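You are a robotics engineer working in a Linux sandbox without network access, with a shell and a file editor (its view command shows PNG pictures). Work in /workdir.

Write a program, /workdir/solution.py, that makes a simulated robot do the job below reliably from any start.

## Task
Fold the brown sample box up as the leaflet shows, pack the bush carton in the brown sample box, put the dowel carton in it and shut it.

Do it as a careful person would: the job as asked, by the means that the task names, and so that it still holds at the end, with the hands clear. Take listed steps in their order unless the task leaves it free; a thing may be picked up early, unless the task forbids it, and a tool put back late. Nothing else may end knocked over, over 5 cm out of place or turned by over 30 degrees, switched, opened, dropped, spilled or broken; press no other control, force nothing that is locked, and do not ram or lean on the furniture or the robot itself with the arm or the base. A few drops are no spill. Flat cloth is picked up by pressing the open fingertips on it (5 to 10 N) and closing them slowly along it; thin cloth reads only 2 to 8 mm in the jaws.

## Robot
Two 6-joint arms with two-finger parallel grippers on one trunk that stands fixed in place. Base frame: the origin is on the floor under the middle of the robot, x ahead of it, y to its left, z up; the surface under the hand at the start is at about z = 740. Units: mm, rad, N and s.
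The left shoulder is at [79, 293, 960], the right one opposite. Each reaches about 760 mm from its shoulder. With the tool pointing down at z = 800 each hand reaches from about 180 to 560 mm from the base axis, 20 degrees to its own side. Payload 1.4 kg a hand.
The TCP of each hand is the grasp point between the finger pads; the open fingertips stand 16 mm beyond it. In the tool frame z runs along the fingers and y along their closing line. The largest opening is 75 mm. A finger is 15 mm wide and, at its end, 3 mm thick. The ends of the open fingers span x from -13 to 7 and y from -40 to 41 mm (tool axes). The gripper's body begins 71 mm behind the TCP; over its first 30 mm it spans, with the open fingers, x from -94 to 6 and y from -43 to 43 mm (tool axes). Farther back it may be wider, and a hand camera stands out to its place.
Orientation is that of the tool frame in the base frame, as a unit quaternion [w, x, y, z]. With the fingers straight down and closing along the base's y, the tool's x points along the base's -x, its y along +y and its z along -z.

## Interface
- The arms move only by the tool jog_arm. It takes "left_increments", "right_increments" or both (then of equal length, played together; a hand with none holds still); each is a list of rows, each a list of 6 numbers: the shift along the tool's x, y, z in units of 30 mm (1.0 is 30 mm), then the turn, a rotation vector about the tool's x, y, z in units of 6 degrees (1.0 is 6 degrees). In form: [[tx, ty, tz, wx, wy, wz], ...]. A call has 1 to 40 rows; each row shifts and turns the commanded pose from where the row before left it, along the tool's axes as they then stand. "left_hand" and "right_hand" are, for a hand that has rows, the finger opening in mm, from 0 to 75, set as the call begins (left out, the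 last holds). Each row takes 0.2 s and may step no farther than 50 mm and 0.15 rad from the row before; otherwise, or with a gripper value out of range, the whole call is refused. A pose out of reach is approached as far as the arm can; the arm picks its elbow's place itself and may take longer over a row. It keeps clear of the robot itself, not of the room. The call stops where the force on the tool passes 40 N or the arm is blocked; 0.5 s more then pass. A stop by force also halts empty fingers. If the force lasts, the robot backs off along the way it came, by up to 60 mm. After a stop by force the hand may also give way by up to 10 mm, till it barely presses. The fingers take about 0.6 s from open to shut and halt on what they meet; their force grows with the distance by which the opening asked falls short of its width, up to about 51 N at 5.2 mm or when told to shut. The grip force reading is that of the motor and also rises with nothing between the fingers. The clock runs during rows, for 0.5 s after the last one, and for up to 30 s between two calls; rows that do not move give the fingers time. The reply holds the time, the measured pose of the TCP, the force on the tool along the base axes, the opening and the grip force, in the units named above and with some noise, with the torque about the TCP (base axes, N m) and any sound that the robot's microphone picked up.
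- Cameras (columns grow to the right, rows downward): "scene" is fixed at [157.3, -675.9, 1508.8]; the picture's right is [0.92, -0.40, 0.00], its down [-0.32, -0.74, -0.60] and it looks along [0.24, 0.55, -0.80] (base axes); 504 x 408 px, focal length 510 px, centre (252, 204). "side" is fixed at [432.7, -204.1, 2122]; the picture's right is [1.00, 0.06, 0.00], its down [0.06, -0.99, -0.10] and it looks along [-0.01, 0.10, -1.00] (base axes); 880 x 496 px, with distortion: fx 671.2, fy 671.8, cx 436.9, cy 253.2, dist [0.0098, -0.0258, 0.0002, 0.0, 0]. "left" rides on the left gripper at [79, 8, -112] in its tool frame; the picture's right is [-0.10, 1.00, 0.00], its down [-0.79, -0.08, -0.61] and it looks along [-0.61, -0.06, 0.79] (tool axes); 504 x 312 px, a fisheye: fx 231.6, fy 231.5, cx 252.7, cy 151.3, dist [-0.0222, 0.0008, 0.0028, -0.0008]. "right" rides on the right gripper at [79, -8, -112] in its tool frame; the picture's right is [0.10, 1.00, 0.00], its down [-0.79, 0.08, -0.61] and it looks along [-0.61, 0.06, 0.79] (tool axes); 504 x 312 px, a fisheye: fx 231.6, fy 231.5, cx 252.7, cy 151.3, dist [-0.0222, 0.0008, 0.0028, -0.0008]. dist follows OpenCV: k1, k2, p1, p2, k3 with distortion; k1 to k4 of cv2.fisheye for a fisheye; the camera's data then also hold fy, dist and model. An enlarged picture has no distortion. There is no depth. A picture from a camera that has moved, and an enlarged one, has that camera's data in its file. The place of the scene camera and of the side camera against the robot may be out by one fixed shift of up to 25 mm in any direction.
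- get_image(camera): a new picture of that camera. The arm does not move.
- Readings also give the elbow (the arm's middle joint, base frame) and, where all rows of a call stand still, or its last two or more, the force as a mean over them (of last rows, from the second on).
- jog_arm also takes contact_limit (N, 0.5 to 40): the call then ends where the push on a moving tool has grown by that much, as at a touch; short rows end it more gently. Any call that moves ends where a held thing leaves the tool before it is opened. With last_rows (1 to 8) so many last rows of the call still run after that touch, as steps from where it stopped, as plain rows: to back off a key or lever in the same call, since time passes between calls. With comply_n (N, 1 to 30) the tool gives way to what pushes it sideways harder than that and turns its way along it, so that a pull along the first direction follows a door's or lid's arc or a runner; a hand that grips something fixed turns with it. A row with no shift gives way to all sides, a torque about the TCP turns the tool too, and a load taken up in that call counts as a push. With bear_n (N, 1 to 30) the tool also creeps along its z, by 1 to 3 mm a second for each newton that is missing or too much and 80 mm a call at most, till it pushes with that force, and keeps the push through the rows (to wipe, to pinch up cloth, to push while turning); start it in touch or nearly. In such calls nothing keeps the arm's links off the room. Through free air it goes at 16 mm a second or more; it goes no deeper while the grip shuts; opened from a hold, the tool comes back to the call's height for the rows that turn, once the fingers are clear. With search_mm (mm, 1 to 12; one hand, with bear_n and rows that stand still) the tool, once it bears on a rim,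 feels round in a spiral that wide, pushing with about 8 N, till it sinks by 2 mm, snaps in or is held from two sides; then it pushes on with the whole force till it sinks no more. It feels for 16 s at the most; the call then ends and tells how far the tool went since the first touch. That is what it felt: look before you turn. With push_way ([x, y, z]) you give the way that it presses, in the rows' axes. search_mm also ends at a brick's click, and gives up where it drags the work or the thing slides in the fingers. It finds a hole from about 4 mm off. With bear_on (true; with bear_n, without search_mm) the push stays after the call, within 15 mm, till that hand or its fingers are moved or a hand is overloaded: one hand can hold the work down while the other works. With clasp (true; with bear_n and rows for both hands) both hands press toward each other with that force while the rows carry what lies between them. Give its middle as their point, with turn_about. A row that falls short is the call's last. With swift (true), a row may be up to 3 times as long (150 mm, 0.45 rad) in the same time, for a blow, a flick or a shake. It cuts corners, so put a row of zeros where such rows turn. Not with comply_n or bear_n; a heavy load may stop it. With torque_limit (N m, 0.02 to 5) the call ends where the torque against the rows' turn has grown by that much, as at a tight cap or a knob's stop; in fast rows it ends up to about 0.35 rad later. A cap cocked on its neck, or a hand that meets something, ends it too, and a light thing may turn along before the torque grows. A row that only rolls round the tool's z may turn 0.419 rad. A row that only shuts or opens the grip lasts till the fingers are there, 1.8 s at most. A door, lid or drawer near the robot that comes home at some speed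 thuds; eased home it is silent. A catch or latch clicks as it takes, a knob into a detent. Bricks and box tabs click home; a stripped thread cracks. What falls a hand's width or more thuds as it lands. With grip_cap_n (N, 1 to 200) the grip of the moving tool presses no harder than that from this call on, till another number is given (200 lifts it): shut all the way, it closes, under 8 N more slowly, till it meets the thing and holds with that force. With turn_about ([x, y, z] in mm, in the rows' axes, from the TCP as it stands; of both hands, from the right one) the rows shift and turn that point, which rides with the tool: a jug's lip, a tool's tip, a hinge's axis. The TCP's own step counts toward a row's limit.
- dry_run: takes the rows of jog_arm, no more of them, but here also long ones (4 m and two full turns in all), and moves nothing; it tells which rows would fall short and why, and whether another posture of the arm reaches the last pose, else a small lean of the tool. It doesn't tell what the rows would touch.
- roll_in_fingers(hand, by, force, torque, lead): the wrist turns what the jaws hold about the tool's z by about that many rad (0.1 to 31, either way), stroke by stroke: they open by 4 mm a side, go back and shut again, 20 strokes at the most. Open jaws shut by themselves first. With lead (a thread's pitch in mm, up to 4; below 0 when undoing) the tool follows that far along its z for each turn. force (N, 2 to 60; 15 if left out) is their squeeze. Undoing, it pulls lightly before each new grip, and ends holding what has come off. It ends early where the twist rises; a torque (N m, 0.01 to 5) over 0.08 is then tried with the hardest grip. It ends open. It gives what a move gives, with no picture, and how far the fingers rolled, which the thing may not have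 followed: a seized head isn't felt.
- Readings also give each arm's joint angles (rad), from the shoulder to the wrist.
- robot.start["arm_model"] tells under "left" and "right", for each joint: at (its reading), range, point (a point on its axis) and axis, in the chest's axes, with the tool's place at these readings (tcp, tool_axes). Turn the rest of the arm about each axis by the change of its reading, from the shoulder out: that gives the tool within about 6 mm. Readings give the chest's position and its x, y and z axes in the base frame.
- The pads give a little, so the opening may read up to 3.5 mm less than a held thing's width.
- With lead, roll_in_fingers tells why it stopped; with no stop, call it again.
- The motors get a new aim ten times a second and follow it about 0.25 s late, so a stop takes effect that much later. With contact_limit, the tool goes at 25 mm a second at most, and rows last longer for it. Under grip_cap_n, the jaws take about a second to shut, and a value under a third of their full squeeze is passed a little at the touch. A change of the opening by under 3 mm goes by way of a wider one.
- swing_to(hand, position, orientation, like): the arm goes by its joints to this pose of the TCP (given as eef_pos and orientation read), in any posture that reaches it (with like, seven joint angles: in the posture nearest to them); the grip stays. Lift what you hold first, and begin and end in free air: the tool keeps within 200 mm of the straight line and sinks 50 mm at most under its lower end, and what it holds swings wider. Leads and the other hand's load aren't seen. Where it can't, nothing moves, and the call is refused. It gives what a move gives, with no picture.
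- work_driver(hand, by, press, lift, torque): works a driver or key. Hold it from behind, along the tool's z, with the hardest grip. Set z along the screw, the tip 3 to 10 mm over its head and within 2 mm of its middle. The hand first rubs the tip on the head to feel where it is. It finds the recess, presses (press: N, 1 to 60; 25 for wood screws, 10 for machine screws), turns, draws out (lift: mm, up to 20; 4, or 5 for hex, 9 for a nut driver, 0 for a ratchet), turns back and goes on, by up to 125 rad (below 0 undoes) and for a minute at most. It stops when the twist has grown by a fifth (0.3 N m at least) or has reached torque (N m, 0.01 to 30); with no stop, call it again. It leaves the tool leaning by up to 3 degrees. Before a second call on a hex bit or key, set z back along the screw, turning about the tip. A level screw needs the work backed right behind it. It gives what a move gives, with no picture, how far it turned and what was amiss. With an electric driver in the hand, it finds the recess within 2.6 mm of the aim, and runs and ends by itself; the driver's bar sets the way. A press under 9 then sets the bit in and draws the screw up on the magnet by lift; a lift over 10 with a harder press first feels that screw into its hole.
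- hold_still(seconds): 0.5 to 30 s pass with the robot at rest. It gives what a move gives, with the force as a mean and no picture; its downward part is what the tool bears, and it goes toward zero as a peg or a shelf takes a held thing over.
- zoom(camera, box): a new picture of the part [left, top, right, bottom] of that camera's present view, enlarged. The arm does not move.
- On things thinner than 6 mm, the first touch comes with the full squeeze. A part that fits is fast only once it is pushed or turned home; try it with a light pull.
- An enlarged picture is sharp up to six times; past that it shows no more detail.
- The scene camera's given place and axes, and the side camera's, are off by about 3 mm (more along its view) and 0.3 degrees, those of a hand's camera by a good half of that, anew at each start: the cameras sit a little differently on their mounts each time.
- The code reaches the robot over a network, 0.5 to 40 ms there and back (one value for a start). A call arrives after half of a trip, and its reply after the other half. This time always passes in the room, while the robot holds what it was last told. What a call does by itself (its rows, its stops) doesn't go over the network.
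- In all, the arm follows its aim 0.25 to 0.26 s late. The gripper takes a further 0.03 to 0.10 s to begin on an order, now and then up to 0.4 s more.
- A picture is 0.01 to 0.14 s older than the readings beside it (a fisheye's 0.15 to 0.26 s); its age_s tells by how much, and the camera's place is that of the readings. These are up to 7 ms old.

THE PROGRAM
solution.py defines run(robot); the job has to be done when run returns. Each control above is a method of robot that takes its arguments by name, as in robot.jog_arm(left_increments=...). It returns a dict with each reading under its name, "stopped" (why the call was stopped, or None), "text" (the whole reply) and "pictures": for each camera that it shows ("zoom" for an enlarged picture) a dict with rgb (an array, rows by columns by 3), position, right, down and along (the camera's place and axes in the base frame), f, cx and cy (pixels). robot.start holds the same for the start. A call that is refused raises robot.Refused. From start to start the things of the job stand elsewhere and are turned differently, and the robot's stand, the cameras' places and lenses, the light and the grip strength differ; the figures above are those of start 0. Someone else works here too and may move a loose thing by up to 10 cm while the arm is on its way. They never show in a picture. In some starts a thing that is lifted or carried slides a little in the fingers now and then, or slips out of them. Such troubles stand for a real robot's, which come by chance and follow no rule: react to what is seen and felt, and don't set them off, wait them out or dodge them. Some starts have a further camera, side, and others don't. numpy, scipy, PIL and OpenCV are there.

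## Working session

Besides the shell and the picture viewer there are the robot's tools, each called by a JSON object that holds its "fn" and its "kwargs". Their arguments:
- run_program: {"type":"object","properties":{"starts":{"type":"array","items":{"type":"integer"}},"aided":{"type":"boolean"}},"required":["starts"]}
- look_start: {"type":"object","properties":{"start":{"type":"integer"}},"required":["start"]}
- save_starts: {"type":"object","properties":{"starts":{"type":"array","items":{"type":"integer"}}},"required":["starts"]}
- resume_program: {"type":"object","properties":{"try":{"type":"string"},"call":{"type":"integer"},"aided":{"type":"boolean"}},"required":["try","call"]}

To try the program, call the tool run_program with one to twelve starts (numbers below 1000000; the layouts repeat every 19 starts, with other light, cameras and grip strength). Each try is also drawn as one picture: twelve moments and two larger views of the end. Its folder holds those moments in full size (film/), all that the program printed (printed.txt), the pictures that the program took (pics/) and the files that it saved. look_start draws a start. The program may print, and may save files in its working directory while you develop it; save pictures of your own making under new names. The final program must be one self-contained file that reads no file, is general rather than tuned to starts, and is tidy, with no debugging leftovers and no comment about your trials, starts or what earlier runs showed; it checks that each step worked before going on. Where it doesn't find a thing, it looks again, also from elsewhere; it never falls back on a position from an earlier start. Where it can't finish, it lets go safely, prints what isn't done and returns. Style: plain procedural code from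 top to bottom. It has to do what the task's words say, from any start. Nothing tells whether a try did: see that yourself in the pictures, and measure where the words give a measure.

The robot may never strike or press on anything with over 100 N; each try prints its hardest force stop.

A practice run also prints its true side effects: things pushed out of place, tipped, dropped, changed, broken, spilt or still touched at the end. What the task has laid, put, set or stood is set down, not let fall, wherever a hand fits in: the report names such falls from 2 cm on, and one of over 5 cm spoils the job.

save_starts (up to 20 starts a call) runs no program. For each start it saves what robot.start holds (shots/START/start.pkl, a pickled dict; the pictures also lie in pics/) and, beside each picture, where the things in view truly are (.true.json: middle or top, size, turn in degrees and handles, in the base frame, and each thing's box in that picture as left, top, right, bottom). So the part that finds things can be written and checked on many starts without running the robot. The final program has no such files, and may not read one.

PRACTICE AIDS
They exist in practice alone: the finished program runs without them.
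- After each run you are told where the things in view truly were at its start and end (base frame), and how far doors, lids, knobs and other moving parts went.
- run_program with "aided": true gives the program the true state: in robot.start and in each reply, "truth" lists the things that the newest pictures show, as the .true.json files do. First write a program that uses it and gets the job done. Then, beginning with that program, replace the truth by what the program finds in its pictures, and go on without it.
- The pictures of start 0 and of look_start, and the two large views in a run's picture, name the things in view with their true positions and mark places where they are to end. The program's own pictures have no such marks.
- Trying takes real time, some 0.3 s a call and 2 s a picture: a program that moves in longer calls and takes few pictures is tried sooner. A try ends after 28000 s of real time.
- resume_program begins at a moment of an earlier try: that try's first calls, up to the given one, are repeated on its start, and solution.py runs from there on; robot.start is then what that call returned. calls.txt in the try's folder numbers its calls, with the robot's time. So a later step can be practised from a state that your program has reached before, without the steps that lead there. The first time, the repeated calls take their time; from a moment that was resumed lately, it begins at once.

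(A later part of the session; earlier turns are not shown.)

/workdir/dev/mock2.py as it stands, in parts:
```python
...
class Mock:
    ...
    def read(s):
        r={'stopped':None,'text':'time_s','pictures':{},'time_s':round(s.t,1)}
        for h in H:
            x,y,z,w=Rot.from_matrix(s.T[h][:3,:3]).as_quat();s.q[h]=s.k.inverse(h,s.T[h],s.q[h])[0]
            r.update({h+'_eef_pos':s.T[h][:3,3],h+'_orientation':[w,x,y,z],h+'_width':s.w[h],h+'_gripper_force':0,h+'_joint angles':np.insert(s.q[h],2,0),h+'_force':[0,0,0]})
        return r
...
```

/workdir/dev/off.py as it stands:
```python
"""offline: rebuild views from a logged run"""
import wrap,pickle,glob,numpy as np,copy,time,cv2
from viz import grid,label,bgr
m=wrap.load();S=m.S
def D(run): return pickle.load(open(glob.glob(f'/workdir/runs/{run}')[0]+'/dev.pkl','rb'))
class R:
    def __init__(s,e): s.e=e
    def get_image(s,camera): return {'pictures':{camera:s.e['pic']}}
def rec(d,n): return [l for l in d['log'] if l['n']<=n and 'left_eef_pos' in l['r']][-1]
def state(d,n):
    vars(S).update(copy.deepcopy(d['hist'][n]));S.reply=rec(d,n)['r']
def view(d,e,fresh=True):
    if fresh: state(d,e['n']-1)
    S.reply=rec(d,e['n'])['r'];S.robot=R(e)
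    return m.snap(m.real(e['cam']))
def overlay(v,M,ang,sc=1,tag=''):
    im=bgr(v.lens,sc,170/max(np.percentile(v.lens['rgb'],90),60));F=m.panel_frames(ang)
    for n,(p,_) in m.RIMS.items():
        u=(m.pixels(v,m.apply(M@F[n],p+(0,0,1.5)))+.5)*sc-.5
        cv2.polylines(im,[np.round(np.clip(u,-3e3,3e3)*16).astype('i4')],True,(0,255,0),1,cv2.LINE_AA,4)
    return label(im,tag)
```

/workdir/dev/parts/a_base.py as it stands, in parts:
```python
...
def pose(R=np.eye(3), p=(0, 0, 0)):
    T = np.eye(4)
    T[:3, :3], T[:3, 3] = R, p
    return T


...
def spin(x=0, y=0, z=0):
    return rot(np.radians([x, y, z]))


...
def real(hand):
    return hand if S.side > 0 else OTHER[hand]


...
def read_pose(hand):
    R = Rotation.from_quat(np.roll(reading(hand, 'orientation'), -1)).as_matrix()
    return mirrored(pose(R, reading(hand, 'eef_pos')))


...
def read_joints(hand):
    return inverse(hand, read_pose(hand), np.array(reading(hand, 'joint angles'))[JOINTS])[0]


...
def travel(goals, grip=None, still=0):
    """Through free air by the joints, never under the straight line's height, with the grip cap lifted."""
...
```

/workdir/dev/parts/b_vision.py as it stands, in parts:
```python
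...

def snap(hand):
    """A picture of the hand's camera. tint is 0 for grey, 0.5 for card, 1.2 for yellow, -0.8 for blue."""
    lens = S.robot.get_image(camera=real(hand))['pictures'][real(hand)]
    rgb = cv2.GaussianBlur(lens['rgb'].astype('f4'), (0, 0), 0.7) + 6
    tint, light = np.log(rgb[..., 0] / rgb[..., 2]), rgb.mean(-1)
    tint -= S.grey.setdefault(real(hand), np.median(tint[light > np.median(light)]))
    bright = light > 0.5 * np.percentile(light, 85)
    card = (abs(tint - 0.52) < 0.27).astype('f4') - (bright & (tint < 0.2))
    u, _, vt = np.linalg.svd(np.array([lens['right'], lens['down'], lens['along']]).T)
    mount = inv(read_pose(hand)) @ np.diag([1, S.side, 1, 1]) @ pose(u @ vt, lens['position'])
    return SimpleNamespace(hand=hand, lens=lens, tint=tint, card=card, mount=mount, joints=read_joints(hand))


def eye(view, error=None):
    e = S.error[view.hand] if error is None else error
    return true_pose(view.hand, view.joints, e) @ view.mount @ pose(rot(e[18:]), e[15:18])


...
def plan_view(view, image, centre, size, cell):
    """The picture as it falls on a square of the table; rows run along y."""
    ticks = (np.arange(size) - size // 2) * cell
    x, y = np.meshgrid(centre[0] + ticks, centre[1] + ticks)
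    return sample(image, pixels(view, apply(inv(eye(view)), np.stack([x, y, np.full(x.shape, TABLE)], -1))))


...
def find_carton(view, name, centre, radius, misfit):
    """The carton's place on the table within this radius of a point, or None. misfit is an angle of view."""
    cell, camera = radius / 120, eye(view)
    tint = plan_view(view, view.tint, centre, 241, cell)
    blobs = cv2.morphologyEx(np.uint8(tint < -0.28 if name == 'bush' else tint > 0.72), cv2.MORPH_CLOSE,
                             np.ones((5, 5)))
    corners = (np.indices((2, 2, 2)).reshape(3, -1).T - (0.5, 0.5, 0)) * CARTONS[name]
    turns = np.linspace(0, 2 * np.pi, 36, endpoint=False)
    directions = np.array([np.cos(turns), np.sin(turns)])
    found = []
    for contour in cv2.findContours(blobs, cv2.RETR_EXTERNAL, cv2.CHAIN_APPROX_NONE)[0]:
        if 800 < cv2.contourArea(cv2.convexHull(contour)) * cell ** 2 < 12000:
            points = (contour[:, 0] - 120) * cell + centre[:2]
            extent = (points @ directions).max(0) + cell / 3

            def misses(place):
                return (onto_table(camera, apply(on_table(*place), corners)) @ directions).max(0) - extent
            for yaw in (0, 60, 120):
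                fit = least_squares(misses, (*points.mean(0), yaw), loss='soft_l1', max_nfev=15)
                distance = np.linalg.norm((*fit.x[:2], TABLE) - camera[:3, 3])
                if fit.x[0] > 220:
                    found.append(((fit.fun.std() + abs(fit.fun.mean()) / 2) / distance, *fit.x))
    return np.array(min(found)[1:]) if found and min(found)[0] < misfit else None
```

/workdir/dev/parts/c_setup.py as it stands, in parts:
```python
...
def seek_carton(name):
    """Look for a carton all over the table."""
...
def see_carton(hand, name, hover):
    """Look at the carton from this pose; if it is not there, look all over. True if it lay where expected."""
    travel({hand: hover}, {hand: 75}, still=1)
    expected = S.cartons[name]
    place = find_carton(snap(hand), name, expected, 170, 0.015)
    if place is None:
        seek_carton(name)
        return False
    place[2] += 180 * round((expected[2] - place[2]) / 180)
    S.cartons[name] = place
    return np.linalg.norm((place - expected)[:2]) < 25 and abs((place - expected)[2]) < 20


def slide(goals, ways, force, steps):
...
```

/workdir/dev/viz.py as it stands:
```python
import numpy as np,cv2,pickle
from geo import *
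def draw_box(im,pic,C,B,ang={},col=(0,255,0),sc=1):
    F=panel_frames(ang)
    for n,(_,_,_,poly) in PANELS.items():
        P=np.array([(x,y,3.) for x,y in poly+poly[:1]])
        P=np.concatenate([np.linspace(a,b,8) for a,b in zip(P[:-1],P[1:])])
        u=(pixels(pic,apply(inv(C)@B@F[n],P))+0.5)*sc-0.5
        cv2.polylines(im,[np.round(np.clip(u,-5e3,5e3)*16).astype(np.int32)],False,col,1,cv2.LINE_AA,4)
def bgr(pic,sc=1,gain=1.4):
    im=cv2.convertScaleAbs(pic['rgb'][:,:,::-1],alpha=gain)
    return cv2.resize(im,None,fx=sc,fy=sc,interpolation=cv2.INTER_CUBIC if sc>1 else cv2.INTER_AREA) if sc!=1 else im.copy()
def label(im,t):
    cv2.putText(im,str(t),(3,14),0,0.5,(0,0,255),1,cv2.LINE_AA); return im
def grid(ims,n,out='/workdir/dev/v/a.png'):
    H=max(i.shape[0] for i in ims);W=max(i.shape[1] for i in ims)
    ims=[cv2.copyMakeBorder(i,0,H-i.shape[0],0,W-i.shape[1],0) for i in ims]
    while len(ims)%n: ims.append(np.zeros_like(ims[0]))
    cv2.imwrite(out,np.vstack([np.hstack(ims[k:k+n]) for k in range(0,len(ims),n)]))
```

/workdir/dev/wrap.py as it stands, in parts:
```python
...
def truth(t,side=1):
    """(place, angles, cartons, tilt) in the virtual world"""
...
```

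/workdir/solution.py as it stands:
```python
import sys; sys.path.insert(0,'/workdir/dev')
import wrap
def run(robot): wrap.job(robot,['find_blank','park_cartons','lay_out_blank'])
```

View /workdir/dev/v/a.png

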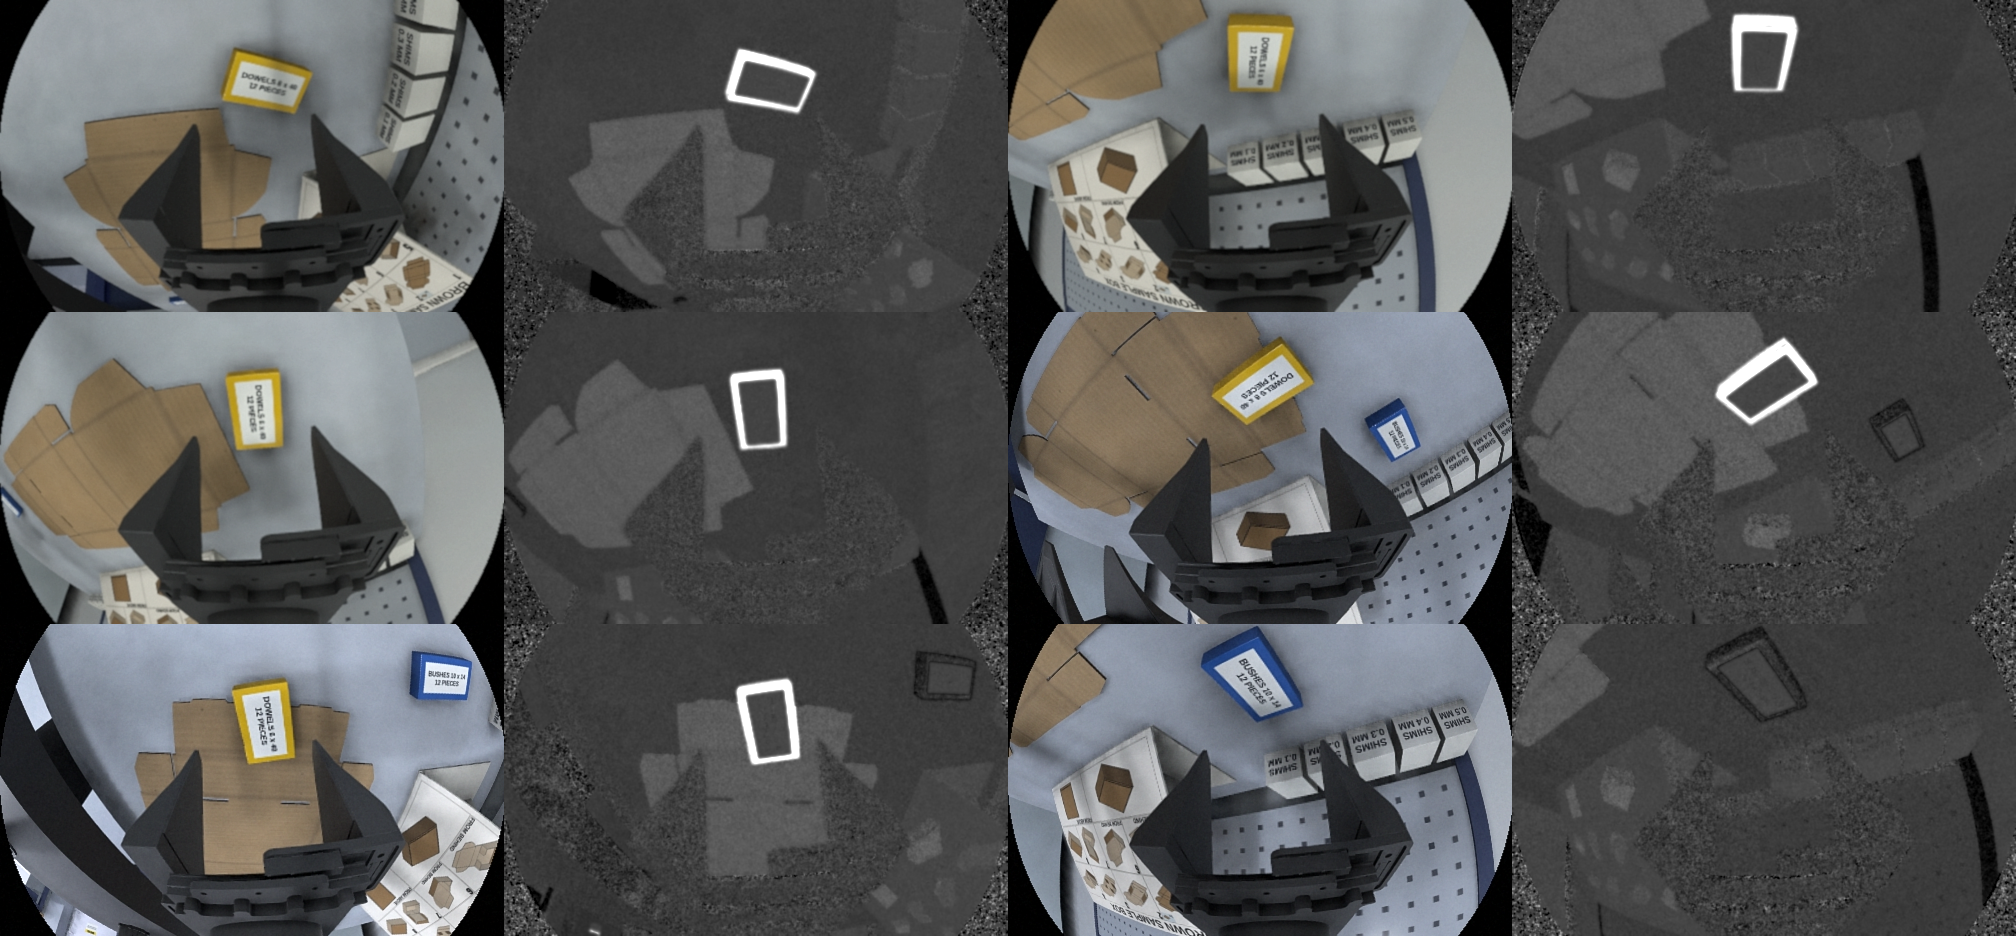

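```bash
cd /workdir/dev; python3 - <<'E'
import re
p='parts/b_vision.py';s=open(p).read()
a=s.index('def snap(');b=s.index('def eye(')
s=s[:a]+'''def snap(hand):
    """A picture of the hand's camera. tint is 0 for grey and 0.5 for card; each carton's paint is 1 in its own map."""
    lens = S.robot.get_image(camera=real(hand))['pictures'][real(hand)]
    rgb = cv2.GaussianBlur(lens['rgb'].astype('f4'), (0, 0), 0.7) + 6
    hues, light = np.log(rgb) @ np.float32([[1, -0.6], [0, 1], [-1, -0.4]]), rgb.mean(-1)
    tint, yellow = cv2.split(hues - S.grey.setdefault(real(hand), np.median(hues[light > np.median(light)], 0)))
    bright = light > 0.5 * np.percentile(light, 85)
    card = ((abs(tint - 0.52) < 0.27) & (yellow < 0.08)).astype('f4') - (bright & (tint < 0.2))
    paint = {'bush': -tint / 0.8, 'dowel': np.minimum(yellow / 0.28, tint)}
    u, _, vt = np.linalg.svd(np.array([lens['right'], lens['down'], lens['along']]).T)
    mount = inv(read_pose(hand)) @ np.diag([1, S.side, 1, 1]) @ pose(u @ vt, lens['position'])
    return SimpleNamespace(hand=hand, lens=lens, tint=tint, card=card, paint=paint, mount=mount,
                           joints=read_joints(hand))


'''+s[b:]
old=s[s.index("    tint = plan_view(view, view.tint, centre, 241, cell)"):s.index("    corners = (np.indices")]
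s=s.replace(old,'''    paint = plan_view(view, view.paint[name], centre, 241, cell)
    blobs = [cv2.morphologyEx(np.uint8(paint > level), cv2.MORPH_CLOSE, np.ones((5, 5))) for level in (0.36, 0.18)]
''')
s=s.replace("for contour in cv2.findContours(blobs, cv2.RETR_EXTERNAL, cv2.CHAIN_APPROX_NONE)[0]:","for contour in [c for blob in blobs for c in cv2.findContours(blob, cv2.RETR_EXTERNAL, cv2.CHAIN_APPROX_NONE)[0]]:")
open(p,'w').write(s)
p='parts/c_setup.py';s=open(p).read()
s=s.replace('''    travel({hand: hover}, {hand: 75}, still=1)
    expected = S.cartons[name]
    place = find_carton(snap(hand), name, expected, 170, 0.015)
    if place is None:
        seek_carton(name)
        return False
''','''    expected = S.cartons[name]
    for T in (hover, hover @ pose(spin(y=12), (-20, 0, -50))):
        travel({hand: T}, {hand: 75}, still=1)
        place = find_carton(snap(hand), name, expected, 170, 0.015)
        if place is not None:
            break
    else:
        seek_carton(name)
        return False
''')
open(p,'w').write(s)
E
cat > t6.py <<'E'
from off import *
for run in ('063_start15','063_start5','063_start1'):
    d=D(run);G={}
    for e in d['pics']:
        state(d,e['n']-1);S.grey=G;v=view(d,e,False)
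        if 'see_carton' in e['stack'] and 'seek_carton' not in e['stack'] or e['n']>3 and e['n']<13:
            tr=wrap.truth([l for l in d['log'] if l['n']==e['n']][0]['r'].get('truth'),S.side)[2]
            out=[]
            for name in tr:
                far=e['n']<13
                p=m.find_carton(v,name,np.array([450,100*S.side]) if far else tr[name][:3],420 if far else 170,.015)
                out.append((name,None if p is None else ((p-tr[name][:3]+90)%180-90).round(1)))
            print(run,e['n'],*[f'{a} {b}' for a,b in out])
E
python3 t6.py
```

```text
063_start15 5 bush [ -0.9 -10.9  -0.3] dowel None
063_start15 6 bush [-19.1   0.3  -0.7] dowel [-36.2  -4.    3.8]
063_start15 8 bush [-1.9 -8.9 -0.2] dowel None
063_start15 9 bush [-22.9  -3.9   0.5] dowel None
063_start15 11 bush None dowel [  5.4 -12.3  14.7]
063_start15 12 bush [-9.1  0.4 -1.3] dowel None
063_start15 14 bush [1.4 2.3 0.1] dowel None
063_start15 24 bush [ 1.6 -7.6 -0.9] dowel None
063_start15 33 bush None dowel [ 2.8  1.6 -0.7]
063_start15 36 bush None dowel [ 3.4 -2.2 -0.2]
063_start15 45 bush None dowel [ 0.9 -3.2  0.8]
063_start15 55 bush None dowel [ 0.5 -6.7 -0.7]
063_start15 60 bush None dowel [ 0.3 -7.7 -0.1]
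063_start15 65 bush None dowel [ 0.2 -7.7 -0.5]
063_start15 70 bush None dowel [ 0.2 -7.9 -0.1]
063_start15 75 bush None dowel [-0.1 -8.4 -0.5]
063_start15 80 bush None dowel [ 0.4 -7.5 -0.1]
063_start15 85 bush None dowel [ 0.9 -8.   0.7]
063_start15 90 bush None dowel [ 0.3 -8.1  0.2]
063_start15 95 bush None dowel [ 0.2 -8.3  0.4]
063_start5 5 bush None dowel [-12.1  -7.9  -0.7]
063_start5 6 bush None dowel [19.6 23.  -6.1]
063_start5 8 bush [-32.    2.3   0. ] dowel [-18.5   4.7   1.1]
063_start5 9 bush [ 53.4  38.5 -19. ] dowel [36.1 34.4  1.6]
063_start5 11 bush None dowel [ -3.4 -15.1  -0.4]
063_start5 12 bush [15.3 30.9  8.5] dowel [12.2 20.8  1. ]
063_start5 14 bush [4.2 4.3 0. ] dowel [3.1 1.1 0.9]
063_start5 22 bush [ 3.3 -0.4  0.3] dowel [ 0.  -1.9 -0.6]
063_start5 31 bush [0.9 3.5 0. ] dowel None
063_start5 39 bush [-1.4  6.2 -0.1] dowel None
063_start1 5 bush [-2.5 -8.1  0.8] dowel None
063_start1 6 bush None dowel [-11.8  14.   -0.9]
063_start1 8 bush [-0.3 -8.6 -0.2] dowel [ 1.1 -7.5 -1.7]
063_start1 9 bush [-29.7   3.    7.7] dowel [-18.1   1.4   2. ]
063_start1 11 bush None dowel None
063_start1 12 bush [ 6.5 34.9 -0.2] dowel None
063_start1 14 bush None dowel [-0.7 -0.9 -1.6]
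063_start1 23 bush [ 2.3  0.5 -0.2] dowel None
063_start1 31 bush [-1.2  3.4  0.2] dowel [-1.7  4.3  0.2]
```

```bash
cd /workdir/runs; ls -d 049* 050* 055*; cat 050*/solution.py; cut -c1-200 050*/printed.txt | head -60; echo; cat 055*/solution.py; cut -c1-170 055*/printed.txt | grep -v "^$" | head -120
```

```text
049_start0
050_start0
055_start0
import sys; sys.path.insert(0,'/workdir/dev')
from ops import *
def run(robot):
  try:
    resume(robot,49,330)
    h='right'
    flatten(h,'flap',(0,20,-20),46.7,178)
    wait(5);rep('later')
  finally: save()
choose right ((64, 'body'), (30, 0, 0, -1))
332 anchor in [-50.8   1.6] out [22.9 12.9] roll 8.8 w 74.5 G 0.1 F 11 th 74.0
333 roll in [-52.5   2.4] out [11.6 39.6] roll 30.1 w 74.1 G 0.0 F 13 th 81.0
334 close in [-47.7   2.5] out [ 7.4 35.9] roll 31.2 w 64.5 G 0.1 F 13 th 88.4
335 close in [-45.6   2.7] out [ 1.  31.9] roll 32.1 w 54.9 G 0.0 F 11 th 99.6
336 close in [-43.5   2.7] out [-6.1 26.2] roll 32.2 w 44.2 G 0.1 F 12 th 110.4
337 close in [-42.6   2.5] out [-13.3  21.1] roll 32.3 w 34.7 G 0.0 F 11 th 121.4
338 close in [-40.9   2.7] out [-20.4  15.9] roll 32.8 w 24.4 G 0.1 F 13 th 141.1
339 open in [-62.2   4.2] out [-18.9  17.6] roll 17.3 w 45.4 G 0.0 F 2 th 99.5
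340 flat in [-63.4   2. ] out [-18.2   1.9] roll -0.1 w 45.2 G 0.0 F 8 th 84.5
341 wait in [-63.4   2. ] out [-18.2   1.8] roll -0.3 w 45.2 G 0.1 F 7 th 84.4
342 let go [410.    1.6] 170.3 side+:89 side-:89 fear+:90? fear-:90? bear+:80 bear-:81 front:90 top:81 inner:98? wing+:88 wing-:89 flap:82 w 40.2 45.4
343 later [410.    1.6] 170.3 side+:89 side-:89 fear+:90? fear-:90? bear+:80 bear-:81 front:90 top:81 inner:98? wing+:88 wing-:89 flap:82 w 40.2 45.4

import sys; sys.path.insert(0,'/workdir/dev')
from ops import *
def run(robot):
  try:
    resume(robot,46,202)
    move(left=raised(S.goal['left'],60));unhold('right')
    h='right';o='left'
    B,ang=box();D=B@at(rot([0,0,-np.pi/2])@rolled(-40,1),(0,-75,57))
    move(left=raised(D,30),grip={o:0});move(left=push((0,0,-14),D),step=10);rep('top')
    ear(h,'bear+',156,side=89);ear(h,'bear-',154,side=89)
    unhold(o);move(left=PARK['left'])
    crease_it(h,'flap',(0,35,-35),46.7,23,(60,55))
    crease_it(h,'wing-',(-220,-205,-235),47.2,80,(65,60,55))
    crease_it(h,'wing+',(220,205,235),47.2,80,(65,60,55))
    grab_front(o)
    sweep_flap(h)
    raise_lid(h,o)
    push_lid(h,[(t,0) for t in (25,35,45)],45,u=125);rep('45')
    push_lid(h,[(t,0) for t in (55,65,75)],45);rep('75')
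    push_lid(h,[(85,0),(90,5)],40);rep('90')
    push_lid(h,[(90,12),(90,18)],35);rep('lid18');look('18')
  finally: save()
206 top [395. -18.] 173.1 side+:89 side-:89 fear+:90? fear-:90? bear+:81 bear-:82 front:90 top:81 inner:98 w 0.0 0.0
choose right ((25, 'other'), (-1, 0))
210 bear+ [389.6 -11.8] 176.7 bear+:148 w 0.0 4.2
214 off [387.7  -9.4] 177.7 bear+:88 w 0.0 20.0
choose right ((-15, 'other'), (1, 10))
218 bear- [392.2  -7.4] 176.0 bear-:150 w 0.0 4.2
222 off [392.1  -6.8] 176.2 bear-:89 w 0.0 20.0
choose right ((64, 'body'), (55, 0, 0, -1))
226 both in [0.2 1.8] out [54.8 -1. ] roll -2.9 w 54.7 G 0.0 F 14 th 0.2
227 grip in [5.9 1.3] out [51.1 -0.7] roll -2.6 w 45.2 G 2.6 F 12 th 0.0
228 grip in [7.  1.3] out [49.9 -0.5] roll -2.5 w 42.9 G 8.0 F 13 th 0.0
229 four in [6.4 1.1] out [49.2  3.8] roll 3.7 w 42.9 G 8.3 F 15 th 5.8
230 lifted in [7.4 2.1] out [47.6  9.2] roll 10.1 w 40.8 G 14.5 F 14 th 12.5
231 lifted in [6.2 3.4] out [44.1 17.9] roll 20.8 w 40.6 G 13.8 F 15 th 23.2
232 lifted in [5.7 4.9] out [38.7 28.7] roll 35.8 w 40.6 G 14.1 F 10 th 38.3
233 lifted in [4.5 4.6] out [26.4 34.8] roll 54.1 w 37.3 G 0.0 F 10 th 16.3
236 let go [394.  -21.5] 174.7 flap:16 w 0.0 70.2
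choose right ((62, 'body'), (55, 0, 0, -1))
238 both in [-0.   1.7] out [52.9 -1.4] roll -3.3 w 53.0 G 0.1 F 16 th 16.1
   [239] ['stopped in row 2 (right hand): the held thing left the tool; the commanded pose is now the measured one']
STOP 239 stopped in row 2 (right hand): the held thing left the tool; the commanded pose is now the measured one
239 grip in [6.2 4.9] out [49.2  2.8] roll -2.8 w 43.0 G 0.1 F 1 th 15.8
240 grip in [8.1 1.8] out [48.  -0.4] roll -3.1 w 40.0 G 0.6 F 14 th 12.3
241 grip in [8.6 1.9] out [47.6 -0.2] roll -3.1 w 39.1 G 14.5 F 15 th 12.5
242 four in [8.5 2.5] out [47.5  5.1] roll 3.9 w 39.1 G 15.0 F 18 th 19.2
243 lifted in [9.3 4.5] out [45.7 11.7] roll 11.1 w 37.1 G 20.0 F 15 th 27.4
244 lifted in [7.4 5.7] out [41.7 19.3] roll 21.7 w 36.9 G 20.0 F 16 th 38.3
245 lifted in [5.7 7.5] out [35.4 29.4] roll 36.4 w 36.9 G 19.5 F 15 th 53.2
246 lifted in [4.  9.1] out [25.  38.3] roll 54.3 w 36.0 G 14.8 F 12 th 71.7
249 let go [394.1 -23.8] 175.0 flap:40 w 0.0 69.9
choose right ((21, 'body'), (55, 0, -220, 1))
251 both in [-4.7  0.3] out [49.7 -3.7] roll -4.1 w 54.6 G 0.1 F 13 th 0.3
252 grip in [ 2.6 -0.7] out [48.6 -3.5] roll -3.5 w 46.1 G 2.7 F 13 th 0.1
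253 grip in [ 3.2 -0.8] out [46.4 -3.5] roll -3.7 w 43.3 G 5.0 F 14 th 0.1
254 four in [ 2.3 -0.4] out [45.5  2.5] roll 3.8 w 43.3 G 6.2 F 15 th 7.5
255 lifted in [2.1 0.1] out [42.8  7.5] roll 10.3 w 41.3 G 15.1 F 17 th 14.3
256 lifted in [0.9 0.5] out [39.4 15.4] roll 21.1 w 41.2 G 14.5 F 15 th 25.1
257 lifted in [0.8 1.8] out [34.  26.2] roll 36.3 w 41.2 G 14.7 F 13 th 39.8
258 lifted in [4.4 2.1] out [26.3 33.6] roll 55.3 w 38.4 G 0.1 F 9 th 22.2
261 let go [396.4 -23.1] 175.0 wing-:22 flap:31 w 0.0 70.3
choose right ((23, 'body'), (55, 0, -220, 1))
263 both in [-6.1  0.6] out [44.8 -3.6] roll -4.7 w 51.1 G 0.1 F 15 th 22.2
   [264] ['stopped in row 2 (right hand): the held thing left the tool; the commanded pose is now the measured one']
STOP 264 stopped in row 2 (right hand): the held thing left the tool; the commanded pose is now the measured one
264 grip in [1.5 3.6] out [45.6  0.6] roll -3.8 w 44.2 G 2.4 F 5 th 23.1
265 grip in [ 3.6 -0. ] out [42.8 -2.8] roll -4.0 w 39.3 G 3.6 F 14 th 23.4
266 four in [ 3. -0.] out [42.2  2.5] roll 3.7 w 39.3 G 3.2 F 16 th 30.8
267 lifted in [1.1 0.4] out [39.1  7.3] roll 10.3 w 38.7 G 19.4 F 17 th 37.9
268 lifted in [-0.4  0.7] out [35.6 14.6] roll 21.1 w 38.6 G 18.5 F 16 th 49.1
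269 lifted in [-0.6  0.8] out [30.7 23.5] roll 36.0 w 38.6 G 18.9 F 17 th 63.9
270 lifted in [4.  1.8] out [23.7 30.2] roll 55.2 w 34.6 G 0.2 F 12 th 40.6
273 let go [403.3 -23.7] 174.7 wing-:41 w 0.0 69.5
choose right ((20, 'body'), (65, -15, -220, -1))
276 pinch in [-17.5  11.1] out [10.7 10.7] roll -0.8 w 28.2 G 1.6 F 6 th 47.3
277 over in [-18.2   6.8] out [-15.8  11.8] roll 64.7 w 5.6 G 18.9 F 24 th 147.5
281 let go [401.1 -21.2] 174.4 wing-:87 w 0.0 45.1
choose right ((9, 'body'), (55, 0, 220, 1))
283 both in [1.1 2.2] out [55.9 -0.8] roll -3.1 w 54.9 G 0.0 F 21 th 0.3
284 grip in [3.9 2.3] out [49.7 -0.3] roll -3.3 w 45.9 G 4.6 F 18 th 0.3
285 four in [4.  1.8] out [49.5  4.7] roll 3.6 w 45.6 G 2.8 F 18 th 7.2
286 lifted in [4.2 1.9] out [47.8 10. ] roll 10.5 w 44.3 G 13.8 F 17 th 14.1
287 lifted in [3.4 2.1] out [44.3 18. ] roll 21.2 w 43.9 G 11.6 F 14 th 24.8
288 lifted in [2.1 2.5] out [37.3 28.3] roll 36.2 w 43.6 G 10.0 F 12 th 39.9
   [289] ['the right forearm leant on something, up to 5 N']
289 lifted in [2. 3.] out [26.4 36.4] roll 53.9 w 41.3 G 0.2 F 8 th 21.9
   [291] ['the right forearm leant on something, up to 5 N']
292 let go [400.2 -22. ] 173.7 wing+:22 wing-:85 w 0.0 70.2
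choose right ((10, 'joint3'), (55, -15, 235, 1))
294 both in [-2.3  4.2] out [49.6  1. ] roll -3.6 w 52.0 G 0.0 F 19 th 21.9
   [295] ['stopped in row 2 (right hand): the held thing left the tool; the commanded pose is now the measured one']
STOP 295 stopped in row 2 (right hand): the held thing left the tool; the commanded pose is now the measured one
295 grip in [0.  9.1] out [42.1  5.7] roll -4.6 w 42.2 G 0.1 F 1 th 22.0
296 grip in [3.2 5.2] out [41.8  2. ] roll -4.8 w 38.7 G 2.4 F 12 th 20.9
297 grip in [3.5 5.2] out [41.8  2. ] roll -4.8 w 38.4 G 13.6 F 12 th 20.9
298 four in [2.8 5.3] out [41.2  7.3] roll 3.0 w 38.4 G 12.7 F 14 th 28.7
299 lifted in [2.9 6.8] out [38.4 13. ] roll 9.9 w 36.0 G 19.9 F 16 th 37.0
300 lifted in [1.1 7.6] out [34.6 20.3] roll 20.7 w 35.8 G 18.4 F 17 th 48.2
301 lifted in [-1.1  7.7] out [27.6 28.4] roll 35.8 w 35.4 G 17.1 F 14 th 63.5
302 lifted in [-3.8  8.2] out [16.9 36. ] roll 53.4 w 34.7 G 13.6 F 12 th 81.7
305 let go [399.4 -23. ] 172.9 wing+:46 w 0.0 69.5
choose right ((7, 'joint3'), (60, -15, 220, -1))
308 pinch in [-5.1 14. ] out [18.  14.6] roll 1.3 w 23.1 G 2.4 F 3 th 52.9
   [309] ['the right forearm leant on something, up to 13 N', 'stopped in row 14 (right hand): the arm was blocked; the commanded pose is now the measured one']
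STOP 309 stopped in row 14 (right hand): the arm was blocked; the commanded pose is now the measured one
309 over in [-18.1  11. ] out [-16.7  13.3] roll 59.6 w 2.6 G 17.3 F 1 th 148.2
313 let go [400.2 -26.2] 172.9 wing+:87 flap:12 w 0.0 44.5
choose left ((112, 'joint3'), (-10,))
316 grabbed [400.  -26.9] 172.9 inner:99 w 9.0 44.5
318 swept [403.8 -15.2] 173.5 flap:34 w 9.1 0.0
319 wait [403.8 -15. ] 173.6  w 9.1 0.0
320 let go [403.  -18.4] 173.4 flap:21 w 9.0 0.0
321 tilted [399.1 -22.9] 172.4 z756.0 tilt11 top:80 inner:101 back:-2 w 9.0 0.0
323 under [401.6 -17.2] 172.8 back:9 lid:9 flap:32 w 9.0 0.0
324 45 [400.4 -20. ] 172.3 back:32 lid:14 flap:21 w 9.0 0.0
325 75 [400.4 -20. ] 172.3 back:65 lid:11 w 9.0 0.0
326 90 [400.2 -20. ] 172.5 bear+:89 back:85 lid:10 w 9.0 0.0
327 lid18 [400.2 -20. ] 172.5 back:90 lid:15 w 9.0 0.0
328 18 picture
```

```bash
cd /workdir/runs; for r in 037 038 044 045 046; do echo "--- $r"; sed -n '4,$p' $r*/solution.py; cut -c1-190 $r*/printed.txt | grep -v "^$" | tail -32; done; grep -n "def tool\|def facing\|def at\|def push\|def transit" -A5 ../dev/lib.py
```

```text
--- 037
  try:
    resume(robot,36,106)
    move(right=raised(S.goal['right'],40))
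    hold('left',apply(box()[0],(0,-170,2)),12,35)
    ear('right','bear+');ear('right','bear-')
    unhold('left')
    hold('right',apply(box()[0],(0,220,2)),12,25)
    ear('left','fear+');ear('left','fear-')
    unhold('right')
    move(**PARK)
    look('end',box()[0][:3,3],400)
  finally: save()
choose right ((np.float64(19.655888000819346), 'other'), (-1, 15))
112 pinch [396.  -17.9] 172.5 side+:82 side-:82 bear+:5 w 0.0 12.3
113 bear+ [394.  -18.3] 171.8 side+:85 side-:82 bear+:89 w 0.0 2.9
114 bear+ [394.  -18.3] 171.8 side+:84 side-:82 bear+:139 w 0.0 2.9
118 off [394.2 -18.3] 171.7 side+:83 side-:82 bear+:81 w 0.0 19.8
choose right ((np.float64(28.350762556107142), 'other'), (1, 20))
121 pinch [398.1 -19.7] 172.8 side+:83 side-:82 bear+:81 bear-:20 w 0.0 2.9
122 bear- [398.  -19.7] 172.6 z744.0 tilt0 side+:83 side-:85 bear+:81 bear-:90 front:-2 w 0.0 2.7
123 bear- [398.  -19.7] 172.6 z743.0 tilt1 side+:83 side-:85 bear+:81 bear-:140 front:-4 inner:2 w 0.0 2.7
127 off [398.  -19.7] 172.6 side+:83 side-:83 bear+:81 bear-:82 w 0.0 19.8
choose left ((np.float64(79.59731310252323), 'body'), (-1, 0))
133 pinch [398.2 -19.9] 172.5 side+:83 side-:83? fear+:2 bear+:81 bear-:82 w 15.3 0.0
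134 fear+ [396.6 -19.1] 172.8 side+:85 side-:83? fear+:89 bear+:81 bear-:82? w 2.7 0.0
135 fear+ [396.6 -19.1] 172.8 side+:85 side-:83? fear+:139 bear+:81 bear-:82 w 2.7 0.0
139 off [396.6 -19.1] 172.8 side+:83 side-:83? fear+:82 bear+:81 bear-:82 w 19.8 0.0
choose left ((np.float64(48.61119924690379), 'joint3'), (1, 20))
142 pinch [396.5 -19. ] 172.9 side+:83? side-:83 fear+:82 bear+:81 bear-:82? w 15.0 0.0
143 fear- [397.8 -18.9] 172.7 side+:83? side-:84 fear+:82 fear-:89 bear+:81? bear-:82 w 2.7 0.0
144 fear- [397.6 -18.9] 172.7 side+:83? side-:84 fear+:82 fear-:139 bear+:81? bear-:82 w 2.7 0.0
148 off [397.6 -18.9] 172.7 side+:83? side-:83 fear+:82 fear-:82 bear+:81 bear-:82? w 19.8 0.0
151 end {'fear+': 81.5, 'bear+': 81.3, 'bear-': 82.2, 'side+': 83.2} [398.0, -19.0, 742.0, 173.0, 0] l: e[ 1.3 -1.   0.6] F[-0.1  0.2 -0.6] r: e[-0.3  1.1 -0.6] F[-0.3 -0.3  0.6]
--- 038
  try:
    resume(robot,37,150)
    h='left';S.var['n']='inner'
    top,pitch,along,s=pick_pass(h,'inner',(0,20,-20,50,-50),53.7)
    for k in range(3):
        B,ang=box()
        if ang['inner']+ang['top']>20: break
        crease_pass(h,crease(B,'inner',along,ang),53.7,s,0,top,pitch=pitch)
    B,ang=box();C=crease(B,'front')
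    move(left=jaw(C,s,0,-35,0,140,70),grip={h:0})
    D=crease(B,'back')
    k=choose('right',lambda s:[jaw(D,s,0,-30,0,-50,2,14)],[(1,),(-1,)])[0]
    move(right=jaw(D,k,0,-30,0,-50,90),grip={'right':0})
    move(right=[jaw(D,k,0,-30,0,-50,8),jaw(D,k,0,-30,0,-50,2,14)],step=20)
    def P(s,pitch,*v): return jaw(C,s,pitch,*v)
    up=[(-35,0,135,6),(-35,0,95,6),(-35,0,80,35),(-25,0,50,70),(-10,0,10,85),(0,0,-25,80),(0,0,-35,68)]
    s,pitch=choose(h,lambda *v:[P(*v,*p) for p in up]+[P(*v,0,48,-33,15)],[(s,p) for p in (0,15,-15) for s in (1,-1)])
    for p in up:
        move(left=P(s,pitch,*p),step=12);rep(str(p))
    move(left=P(s,pitch,0,48,-35,68),grip={h:48},step=8);rep('open')
    look('over',apply(B,(0,-70,40)),260)
    for p in ((0,48,-35,55),(0,48,-36,40),(0,38,-30,28),(0,26,-20,20),(0,16,-12,18),(0,8,-8,18)):
        move(left=P(s,pitch,*p),grip={h:p[1]},step=6,still=1);rep(str(p))
    move(left=P(s,pitch,0,10,-8.5,18),grip={h:0},still=4);rep('shut')
    move(left=P(s,pitch,0,10,-8.5,18),grip={h:30},still=2);rep('open')
    move(left=P(s,pitch,0,10,-8.5,100));rep('up')
    unhold('right')
    move(**PARK)
    look('end',box()[0][:3,3],300)
  finally: save()
choose left ((28, 'joint3'), (55, 15, 0, 1))
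153 grip [ 8.6 11.6] 50.1 0.1 th 0.3
154 grip [10.3 11.3] 47.1 0.0 th 0.3
155 grip [12.3 11.3] 44.1 0.4 th 0.3
156 grip [14.5 11.1] 41.2 0.4 th 0.3
158 lifted [13.2  2.1] 33.9 0.2 th 0.1
159 lifted [-0.1  5.5] 30.8 0.0 th 0.0
162 let go [401.3 -37.9] 171.9 side+:83 side-:77 fear+:81 fear-:82 bear+:81 bear-:82 w 69.7 0.0
165 grip [ 3.7 -0.8] 51.4 8.5 th 0.4
167 lifted [2.  1.8] 51.1 7.0 th 14.1
168 lifted [-2.4 11.6] 49.1 0.1 th 5.0
171 let go [424.3 -49.9] 171.9 side+:78 side-:83 fear+:73 fear-:82 bear+:81 bear-:82 inner:5 w 70.1 0.0
174 grip [ 3.7 -1.2] 51.4 6.7 th 5.3
176 lifted [4.4 1.5] 48.8 7.5 th 21.3
Traceback (most recent call last):
  File "solution.py", line 11, in run
    crease_pass(h,crease(B,'inner',along,ang),53.7,s,0,top,pitch=pitch)
    ~~~~~~~~~~~^^^^^^^^^^^^^^^^^^^^^^^^^^^^^^^^^^^^^^^^^^^^^^^^^^^^^^^^
  File "/workdir/dev/ops.py", line 76, in crease_pass
    move(**{h:A(r,w+2,a,N,z+1)},astep=.06,grip={h:w});say('lifted')
    ~~~~^^^^^^^^^^^^^^^^^^^^^^^^^^^^^^^^^^^^^^^^^^^^^
  File "/workdir/dev/lib.py", line 80, in move
    if e > 1: raise RuntimeError(f'UNREACHABLE {h} {T[:3, 3].round()} {q.round(2)} {e:.1f}')
              ^^^^^^^^^^^^^^^^^^^^^^^^^^^^^^^^^^^^^^^^^^^^^^^^^^^^^^^^^^^^^^^^^^^^^^^^^^^^^^
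RuntimeError: UNREACHABLE left [445.  91. 772.] [0.77 1.54 0.36 1.54 2.46 0.59] 30.5
--- 044
  try:
    resume(robot,39,178)
    front_roll('left','right')
    move(left=PARK['left'],right=tool((200,-560,960),x=(-1,1.5,0)))
    look('end',apply(box()[0],(0,-30,35)),280)
  finally: save()
182 swept[-37.  75.] F6 G38 [395.1 -18.2] 172.8 side+:80 side-:81 fear+:88 fear-:88 bear+:81 bear-:82 front:84 top:10 inner:68 w 0.0 0.0
183 open[-49.  70.] F2 G0 [395.1 -18.2] 172.8 side+:80 side-:81 fear+:89 fear-:89 bear+:81 bear-:82 front:87 top:11 inner:74 w 51.7 0.0
184 down[-41.  58.] F13 G0 [395.1 -18.2] 172.8 side+:80 side-:81 fear+:87 fear-:87 bear+:81 bear-:82 front:77 top:11 inner:92 w 51.7 0.0
185 shut[ 1. 58.] F19 G39 [394.9 -18.2] 172.9 side+:80 side-:80 fear+:88 fear-:88 bear+:81 bear-:82 front:84 top:9 inner:82 w 0.0 0.0
186 34[-12.  58.] F18 G0 [394.9 -18.2] 172.9 side+:80 side-:80 fear+:113 fear-:113 bear+:81 bear-:82 front:94 top:13 inner:79 w 33.5 0.0
187 shut[-3. 59.] F19 G34 [394.9 -18.2] 172.9 side+:80 side-:80 fear+:89 fear-:89 bear+:81 bear-:82 front:87 top:9 inner:79 w 0.0 0.0
188 30[-12.  58.] F18 G0 [394.9 -18.2] 172.9 side+:80 side-:80 fear+:109 fear-:109 bear+:81 bear-:82 front:93 top:14 inner:78 w 29.6 0.0
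189 shut[-4. 59.] F18 G40 [394.9 -18.2] 172.9 side+:80 side-:80 fear+:89 fear-:89 bear+:81 bear-:82 front:89 top:8 inner:80 w 0.0 0.0
190 loose[-9. 58.] F16 G0 [394.9 -18.2] 172.9 side+:80 side-:80 fear+:99 fear-:99 bear+:81 bear-:82 front:92 top:11 inner:81 w 11.1 0.0
191 6[-9. 57.] F22 G0 [394.9 -18.2] 172.9 side+:80 side-:80 fear+:99 fear-:99 bear+:81 bear-:82 front:92 top:12 inner:83 w 11.1 0.0
192 12[-9. 56.] F27 G0 [394.7 -18.2] 172.9 side+:80 side-:80 fear+:99 fear-:99 bear+:81 bear-:82 front:92 top:12 inner:83 w 11.1 0.0
193 18[-9. 53.] F33 G0 [394.7 -18. ] 173.1 side+:80 side-:80 fear+:99 fear-:99 bear+:81 bear-:82 front:92 top:12 inner:83 w 11.1 0.0
   [194] ['stopped in row 5 (left hand): the arm was blocked (hand on something outside); the commanded pose is now the measured one']
STOP 194 stopped in row 5 (left hand): the arm was blocked (hand on something outside); the commanded pose is now the measured one
194 24[-11.  65.] F4 G0 [388.8 -61.9] 176.2 side+:80 side-:80 fear+:82 fear-:82 bear+:81 bear-:82 front:60 top:2 inner:52 w 11.1 0.0
195 wait[-11.  60.] F2 G0 [390.  -63.6] 175.7 side+:80 side-:80 fear+:82 fear-:82 bear+:81 bear-:82 front:59 top:2 inner:54 w 11.1 0.0
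196 loose[-8.  4.] F1 G0 [386.8 -91.9] 171.8 side+:79 side-:79 fear+:81 fear-:81 bear+:81 bear-:82 front:57 top:2 inner:48 w 16.0 0.0
197 open[-42.   0.] F3 G0 [ 379.6 -120.5] 170.4 side+:79 side-:79 fear+:80 fear-:81 bear+:81 bear-:82 front:54 inner:46 w 60.5 0.0
198 up [ 378.8 -122.2] 170.5 side+:79 side-:79 fear+:80 fear-:81 bear+:81 bear-:82 front:52 inner:46 w 60.5 0.0
201 end {'inner': 46.2, 'top': 1.5, 'fear+': 80.4, 'bear+': 80.7, 'front': 51.2, 'bear-': 82.4, 'fear-': 80.8} [380.0, -122.0, 742.0, 171.0, 0] l: e[  4.8  -0.5 -12. ] F[-1.2 -0.9 10.3] r: e
--- 045
  try:
    resume(robot,39,178)
    front_roll('left','right')
    move(left=PARK['left'],right=tool((200,-560,960),x=(-1,1.5,0)))
    look('end',apply(box()[0],(0,-30,35)),280)
  finally: save()
182 swept[-37.  75.] F9 G38 [395.1 -18.2] 172.8 side+:80 side-:81 fear+:88 fear-:88 bear+:81 bear-:82 front:85 top:10 inner:67 w 0.0 0.0
  CLEAR 183 34 ('finger', 'finger', 0) 4
183 open[-47.  70.] F2 G0 [395.1 -18.2] 172.8 side+:80 side-:80 fear+:89 fear-:89 bear+:81 bear-:82 front:88 top:12 inner:71 w 71.8 0.0
184 down[-48.  50.] F3 G0 [395.1 -18.2] 172.8 side+:80 side-:80 fear+:89 fear-:89 bear+:81 bear-:82 front:88 top:12 inner:93 w 71.8 0.0
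185 gather[-47.  48.] F5 G0 [395.1 -18.2] 172.8 side+:81 side-:80 fear+:91 fear-:90 bear+:81 bear-:82 front:90 top:10 inner:96 w 49.7 0.0
186 down[-45.  42.] F9 G0 [395.1 -18.2] 172.8 side+:81 side-:81 fear+:91 fear-:91 bear+:81 bear-:82 front:91 top:11 inner:102 w 49.7 0.0
187 shut[-26.  41.] F12 G50 [395.1 -18.2] 172.8 side+:83 side-:82 fear+:90 fear-:90 bear+:81 bear-:82 front:90 top:11 inner:114 w 26.9 0.0
188 34[-33.  34.] F10 G2 [395.1 -18.2] 172.8 side+:84 side-:84 fear+:90 fear-:90 bear+:81 bear-:82 front:90 top:14 inner:115 w 34.1 0.0
189 shut[-20.  33.] F13 G44 [394.9 -18.2] 172.9 side+:85 side-:85 fear+:90 fear-:90 bear+:81 bear-:82 front:90 top:26 inner:118 w 21.6 0.0
190 30[-28.  22.] F8 G7 [395.1 -18.2] 172.8 side+:86 side-:86 fear+:90 fear-:90 bear+:81 bear-:82 front:90 top:24 inner:122 w 29.9 0.0
191 shut[-7. 21.] F3 G50 [394.9 -18.2] 172.9 side+:87 side-:87 fear+:90 fear-:90 bear+:81 bear-:82 front:91 top:55 inner:124 w 8.3 0.0
192 loose[-7. 21.] F10 G41 [395.1 -18.2] 172.8 side+:88 side-:88 fear+:90 fear-:90 bear+:81 bear-:82 front:91 top:53 inner:125 w 8.7 0.0
193 6[-10.  19.] F10 G6 [395.3 -18.1] 172.7 side+:88 side-:88 fear+:90 fear-:90 bear+:81 bear-:82 front:90 top:54 inner:120 w 11.8 0.0
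194 12[-10.  17.] F15 G4 [395.3 -18.1] 172.7 side+:88 side-:88 fear+:90 fear-:90 bear+:81 bear-:82 front:90 top:55 inner:120 w 11.4 0.0
195 17[-9. 17.] F20 G2 [395.3 -18.1] 172.7 side+:88 side-:88 fear+:90 fear-:90 bear+:81 bear-:82 front:90 top:57 inner:119 w 11.3 0.0
196 wait[-9. 17.] F20 G3 [395.2 -17.9] 172.9 side+:88 side-:88 fear+:90 fear-:90 bear+:81 bear-:82 front:90 top:60 inner:116 w 11.4 0.0
197 loose[-12.  20.] F4 G0 [395.2 -17.9] 172.9 side+:88 side-:88 fear+:90 fear-:90 bear+:81 bear-:82 front:90 top:64 inner:107 w 16.2 0.0
198 open[-45.  16.] F2 G0 [395.2 -17.9] 172.9 side+:86 side-:86 fear+:89 fear-:89 bear+:81 bear-:82 front:86 top:43 inner:90 w 60.3 0.0
199 up [395.2 -18.2] 172.9 side+:83 side-:83 fear+:82 fear-:82 bear+:81 bear-:82 front:51 top:35 inner:72 w 60.3 0.0
202 end {'top': 34.9, 'fear+': 81.9, 'inner': 72.4, 'front': 51.2, 'fear-': 81.7, 'side+': 83.2, 'side-': 82.9, 'bear+': 81.0} [395.0, -18.0, 741.0, 173.0, 0] l: e[ 0.1 -2.2 -1. ] F[0.3 0.2 
--- 046
  try:
    resume(robot,45,191)
    h='left';o='right';pitch=-22
    B,ang=box();C=crease(B,'front',48);s=1
    def P(r,w,a,z,N=0): return jaw(C,s,pitch,r,w,a,z,N)
    def Q(z,N,r=0): return push((0,0,-N),P(r,10,-8.5,z)[0],(-90,0,-71))
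    def say(t):
        a=box()[1];print(S.n,t,apply(inv(C)@where(h),(-8,-s*S.r[h+'_width']/2,16))[::2].round(),f"F{np.linalg.norm(S.r[h+'_force']):.0f} G{S.r[h+'_gripper_force']:.0f} w{S.r[h+'_width']}",[a[n] for n in ('side+','front','top','inner')])
    move(**{h:Q(15,0)},grip={h:7.5},still=3);say('loose')
    for N in (10,20):
        move(**{h:Q(15,N)},still=2);say(N)
    wait(3);say('wait')
    for r in (4,-3,6,-3,0):
        move(**{h:Q(15,20,r)},still=2,astep=.05);say(f'roll{r}')
    move(**{h:Q(15,0)},grip={h:16},still=2);say('loose')
    move(**{h:P(0,40,-25,14)},grip={h:40},still=2);say('open')
  finally: save()
192 loose [-7. 22.] F4 G15 w8.8 [87.6, 90.5, 57.8, 121.2]
193 10 [-8. 21.] F11 G15 w8.7 [87.8, 90.5, 59.5, 120.0]
194 20 [-8. 19.] F21 G15 w8.8 [87.9, 90.4, 60.4, 119.2]
195 wait [-8. 19.] F21 G15 w8.8 [88.0, 90.4, 60.7, 118.9]
196 roll4 [-8. 18.] F21 G17 w9.1 [88.1, 90.4, 65.2, 114.6]
197 roll-3 [-8. 18.] F22 G18 w9.4 [88.1, 90.2, 65.2, 114.6]
198 roll6 [-9. 17.] F23 G22 w10.1 [88.5, 90.5, 74.1, 106.1]
199 roll-3 [-8. 17.] F21 G18 w9.6 [88.5, 89.8, 74.1, 106.1]
200 roll0 [-9. 17.] F21 G18 w9.4 [88.6, 90.0, 76.3, 104.0]
   [201] ['heard: click, click']
201 loose [-10.  17.] F1 G0 w16.2 [89.0, 89.6, 81.8, 97.4]
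202 open [-23.  16.] F2 G0 w40.2 [89.0, 89.6, 81.2, 97.9]
35:def tool(p, z=(0, 0, -1), x=(-1, 0, 0)):
36-    z = np.array(z, float); z /= np.linalg.norm(z)
37-    x = np.array(x, float); x -= z * (x @ z); x /= np.linalg.norm(x)
38-    return pose(np.array([x, np.cross(z, x), z]).T, p)
39:def at(R, p, tip=(0, 0, 16)):
40-    return pose(R, np.asarray(p, float) - R @ np.asarray(tip, float))
41:def facing(az, pitch=0, roll=0):
42-    """tool x toward azimuth az; pitch>0 leans the top backward (fingertips lead); roll about the tool's x"""
43-    return rot([0, 0, np.radians(az)]) @ rot([0, -np.radians(pitch), 0]) @ rot([np.radians(roll), 0, 0]) @ np.diag([1., -1, -1])
44-def between(A, B, t):
45-    return pose(A[:3, :3] @ rot(rotvec(A[:3, :3].T @ B[:3, :3]) * t), A[:3, 3] + (B[:3, 3] - A[:3, 3]) * t)
46-def densify(A, path, step, astep):
--
59:def push(F, T, tip=(0, 0, 16)):
60-    """a waypoint: pose T and the wrench about the TCP of force F (world, N) exerted at tip"""
61-    F = np.asarray(F, float)
62-    return T, np.r_[F, np.cross(T[:3, :3] @ tip, F) / 1000]
63-def move(step=25, astep=0.12, still=0, grip={}, opts={}, dry=False, **paths):
64-    G = {}
--
223:def transit(h, G, grip=None, opts={}):
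224-    """to pose G by the joints, never lower than the lower end"""
225-    q0 = S.q[h]; q1 = solve(h, G, q0)[0]; q1, e = solve(h, G, q1); A = S.goal[h]
226-    n = int(np.ceil(max(abs(q1 - q0).max() / 0.1, 1))); path = []
227-    for k in range(1, n):
228-        T = true_pose(h, q0 + (q1 - q0) * k / n)
```

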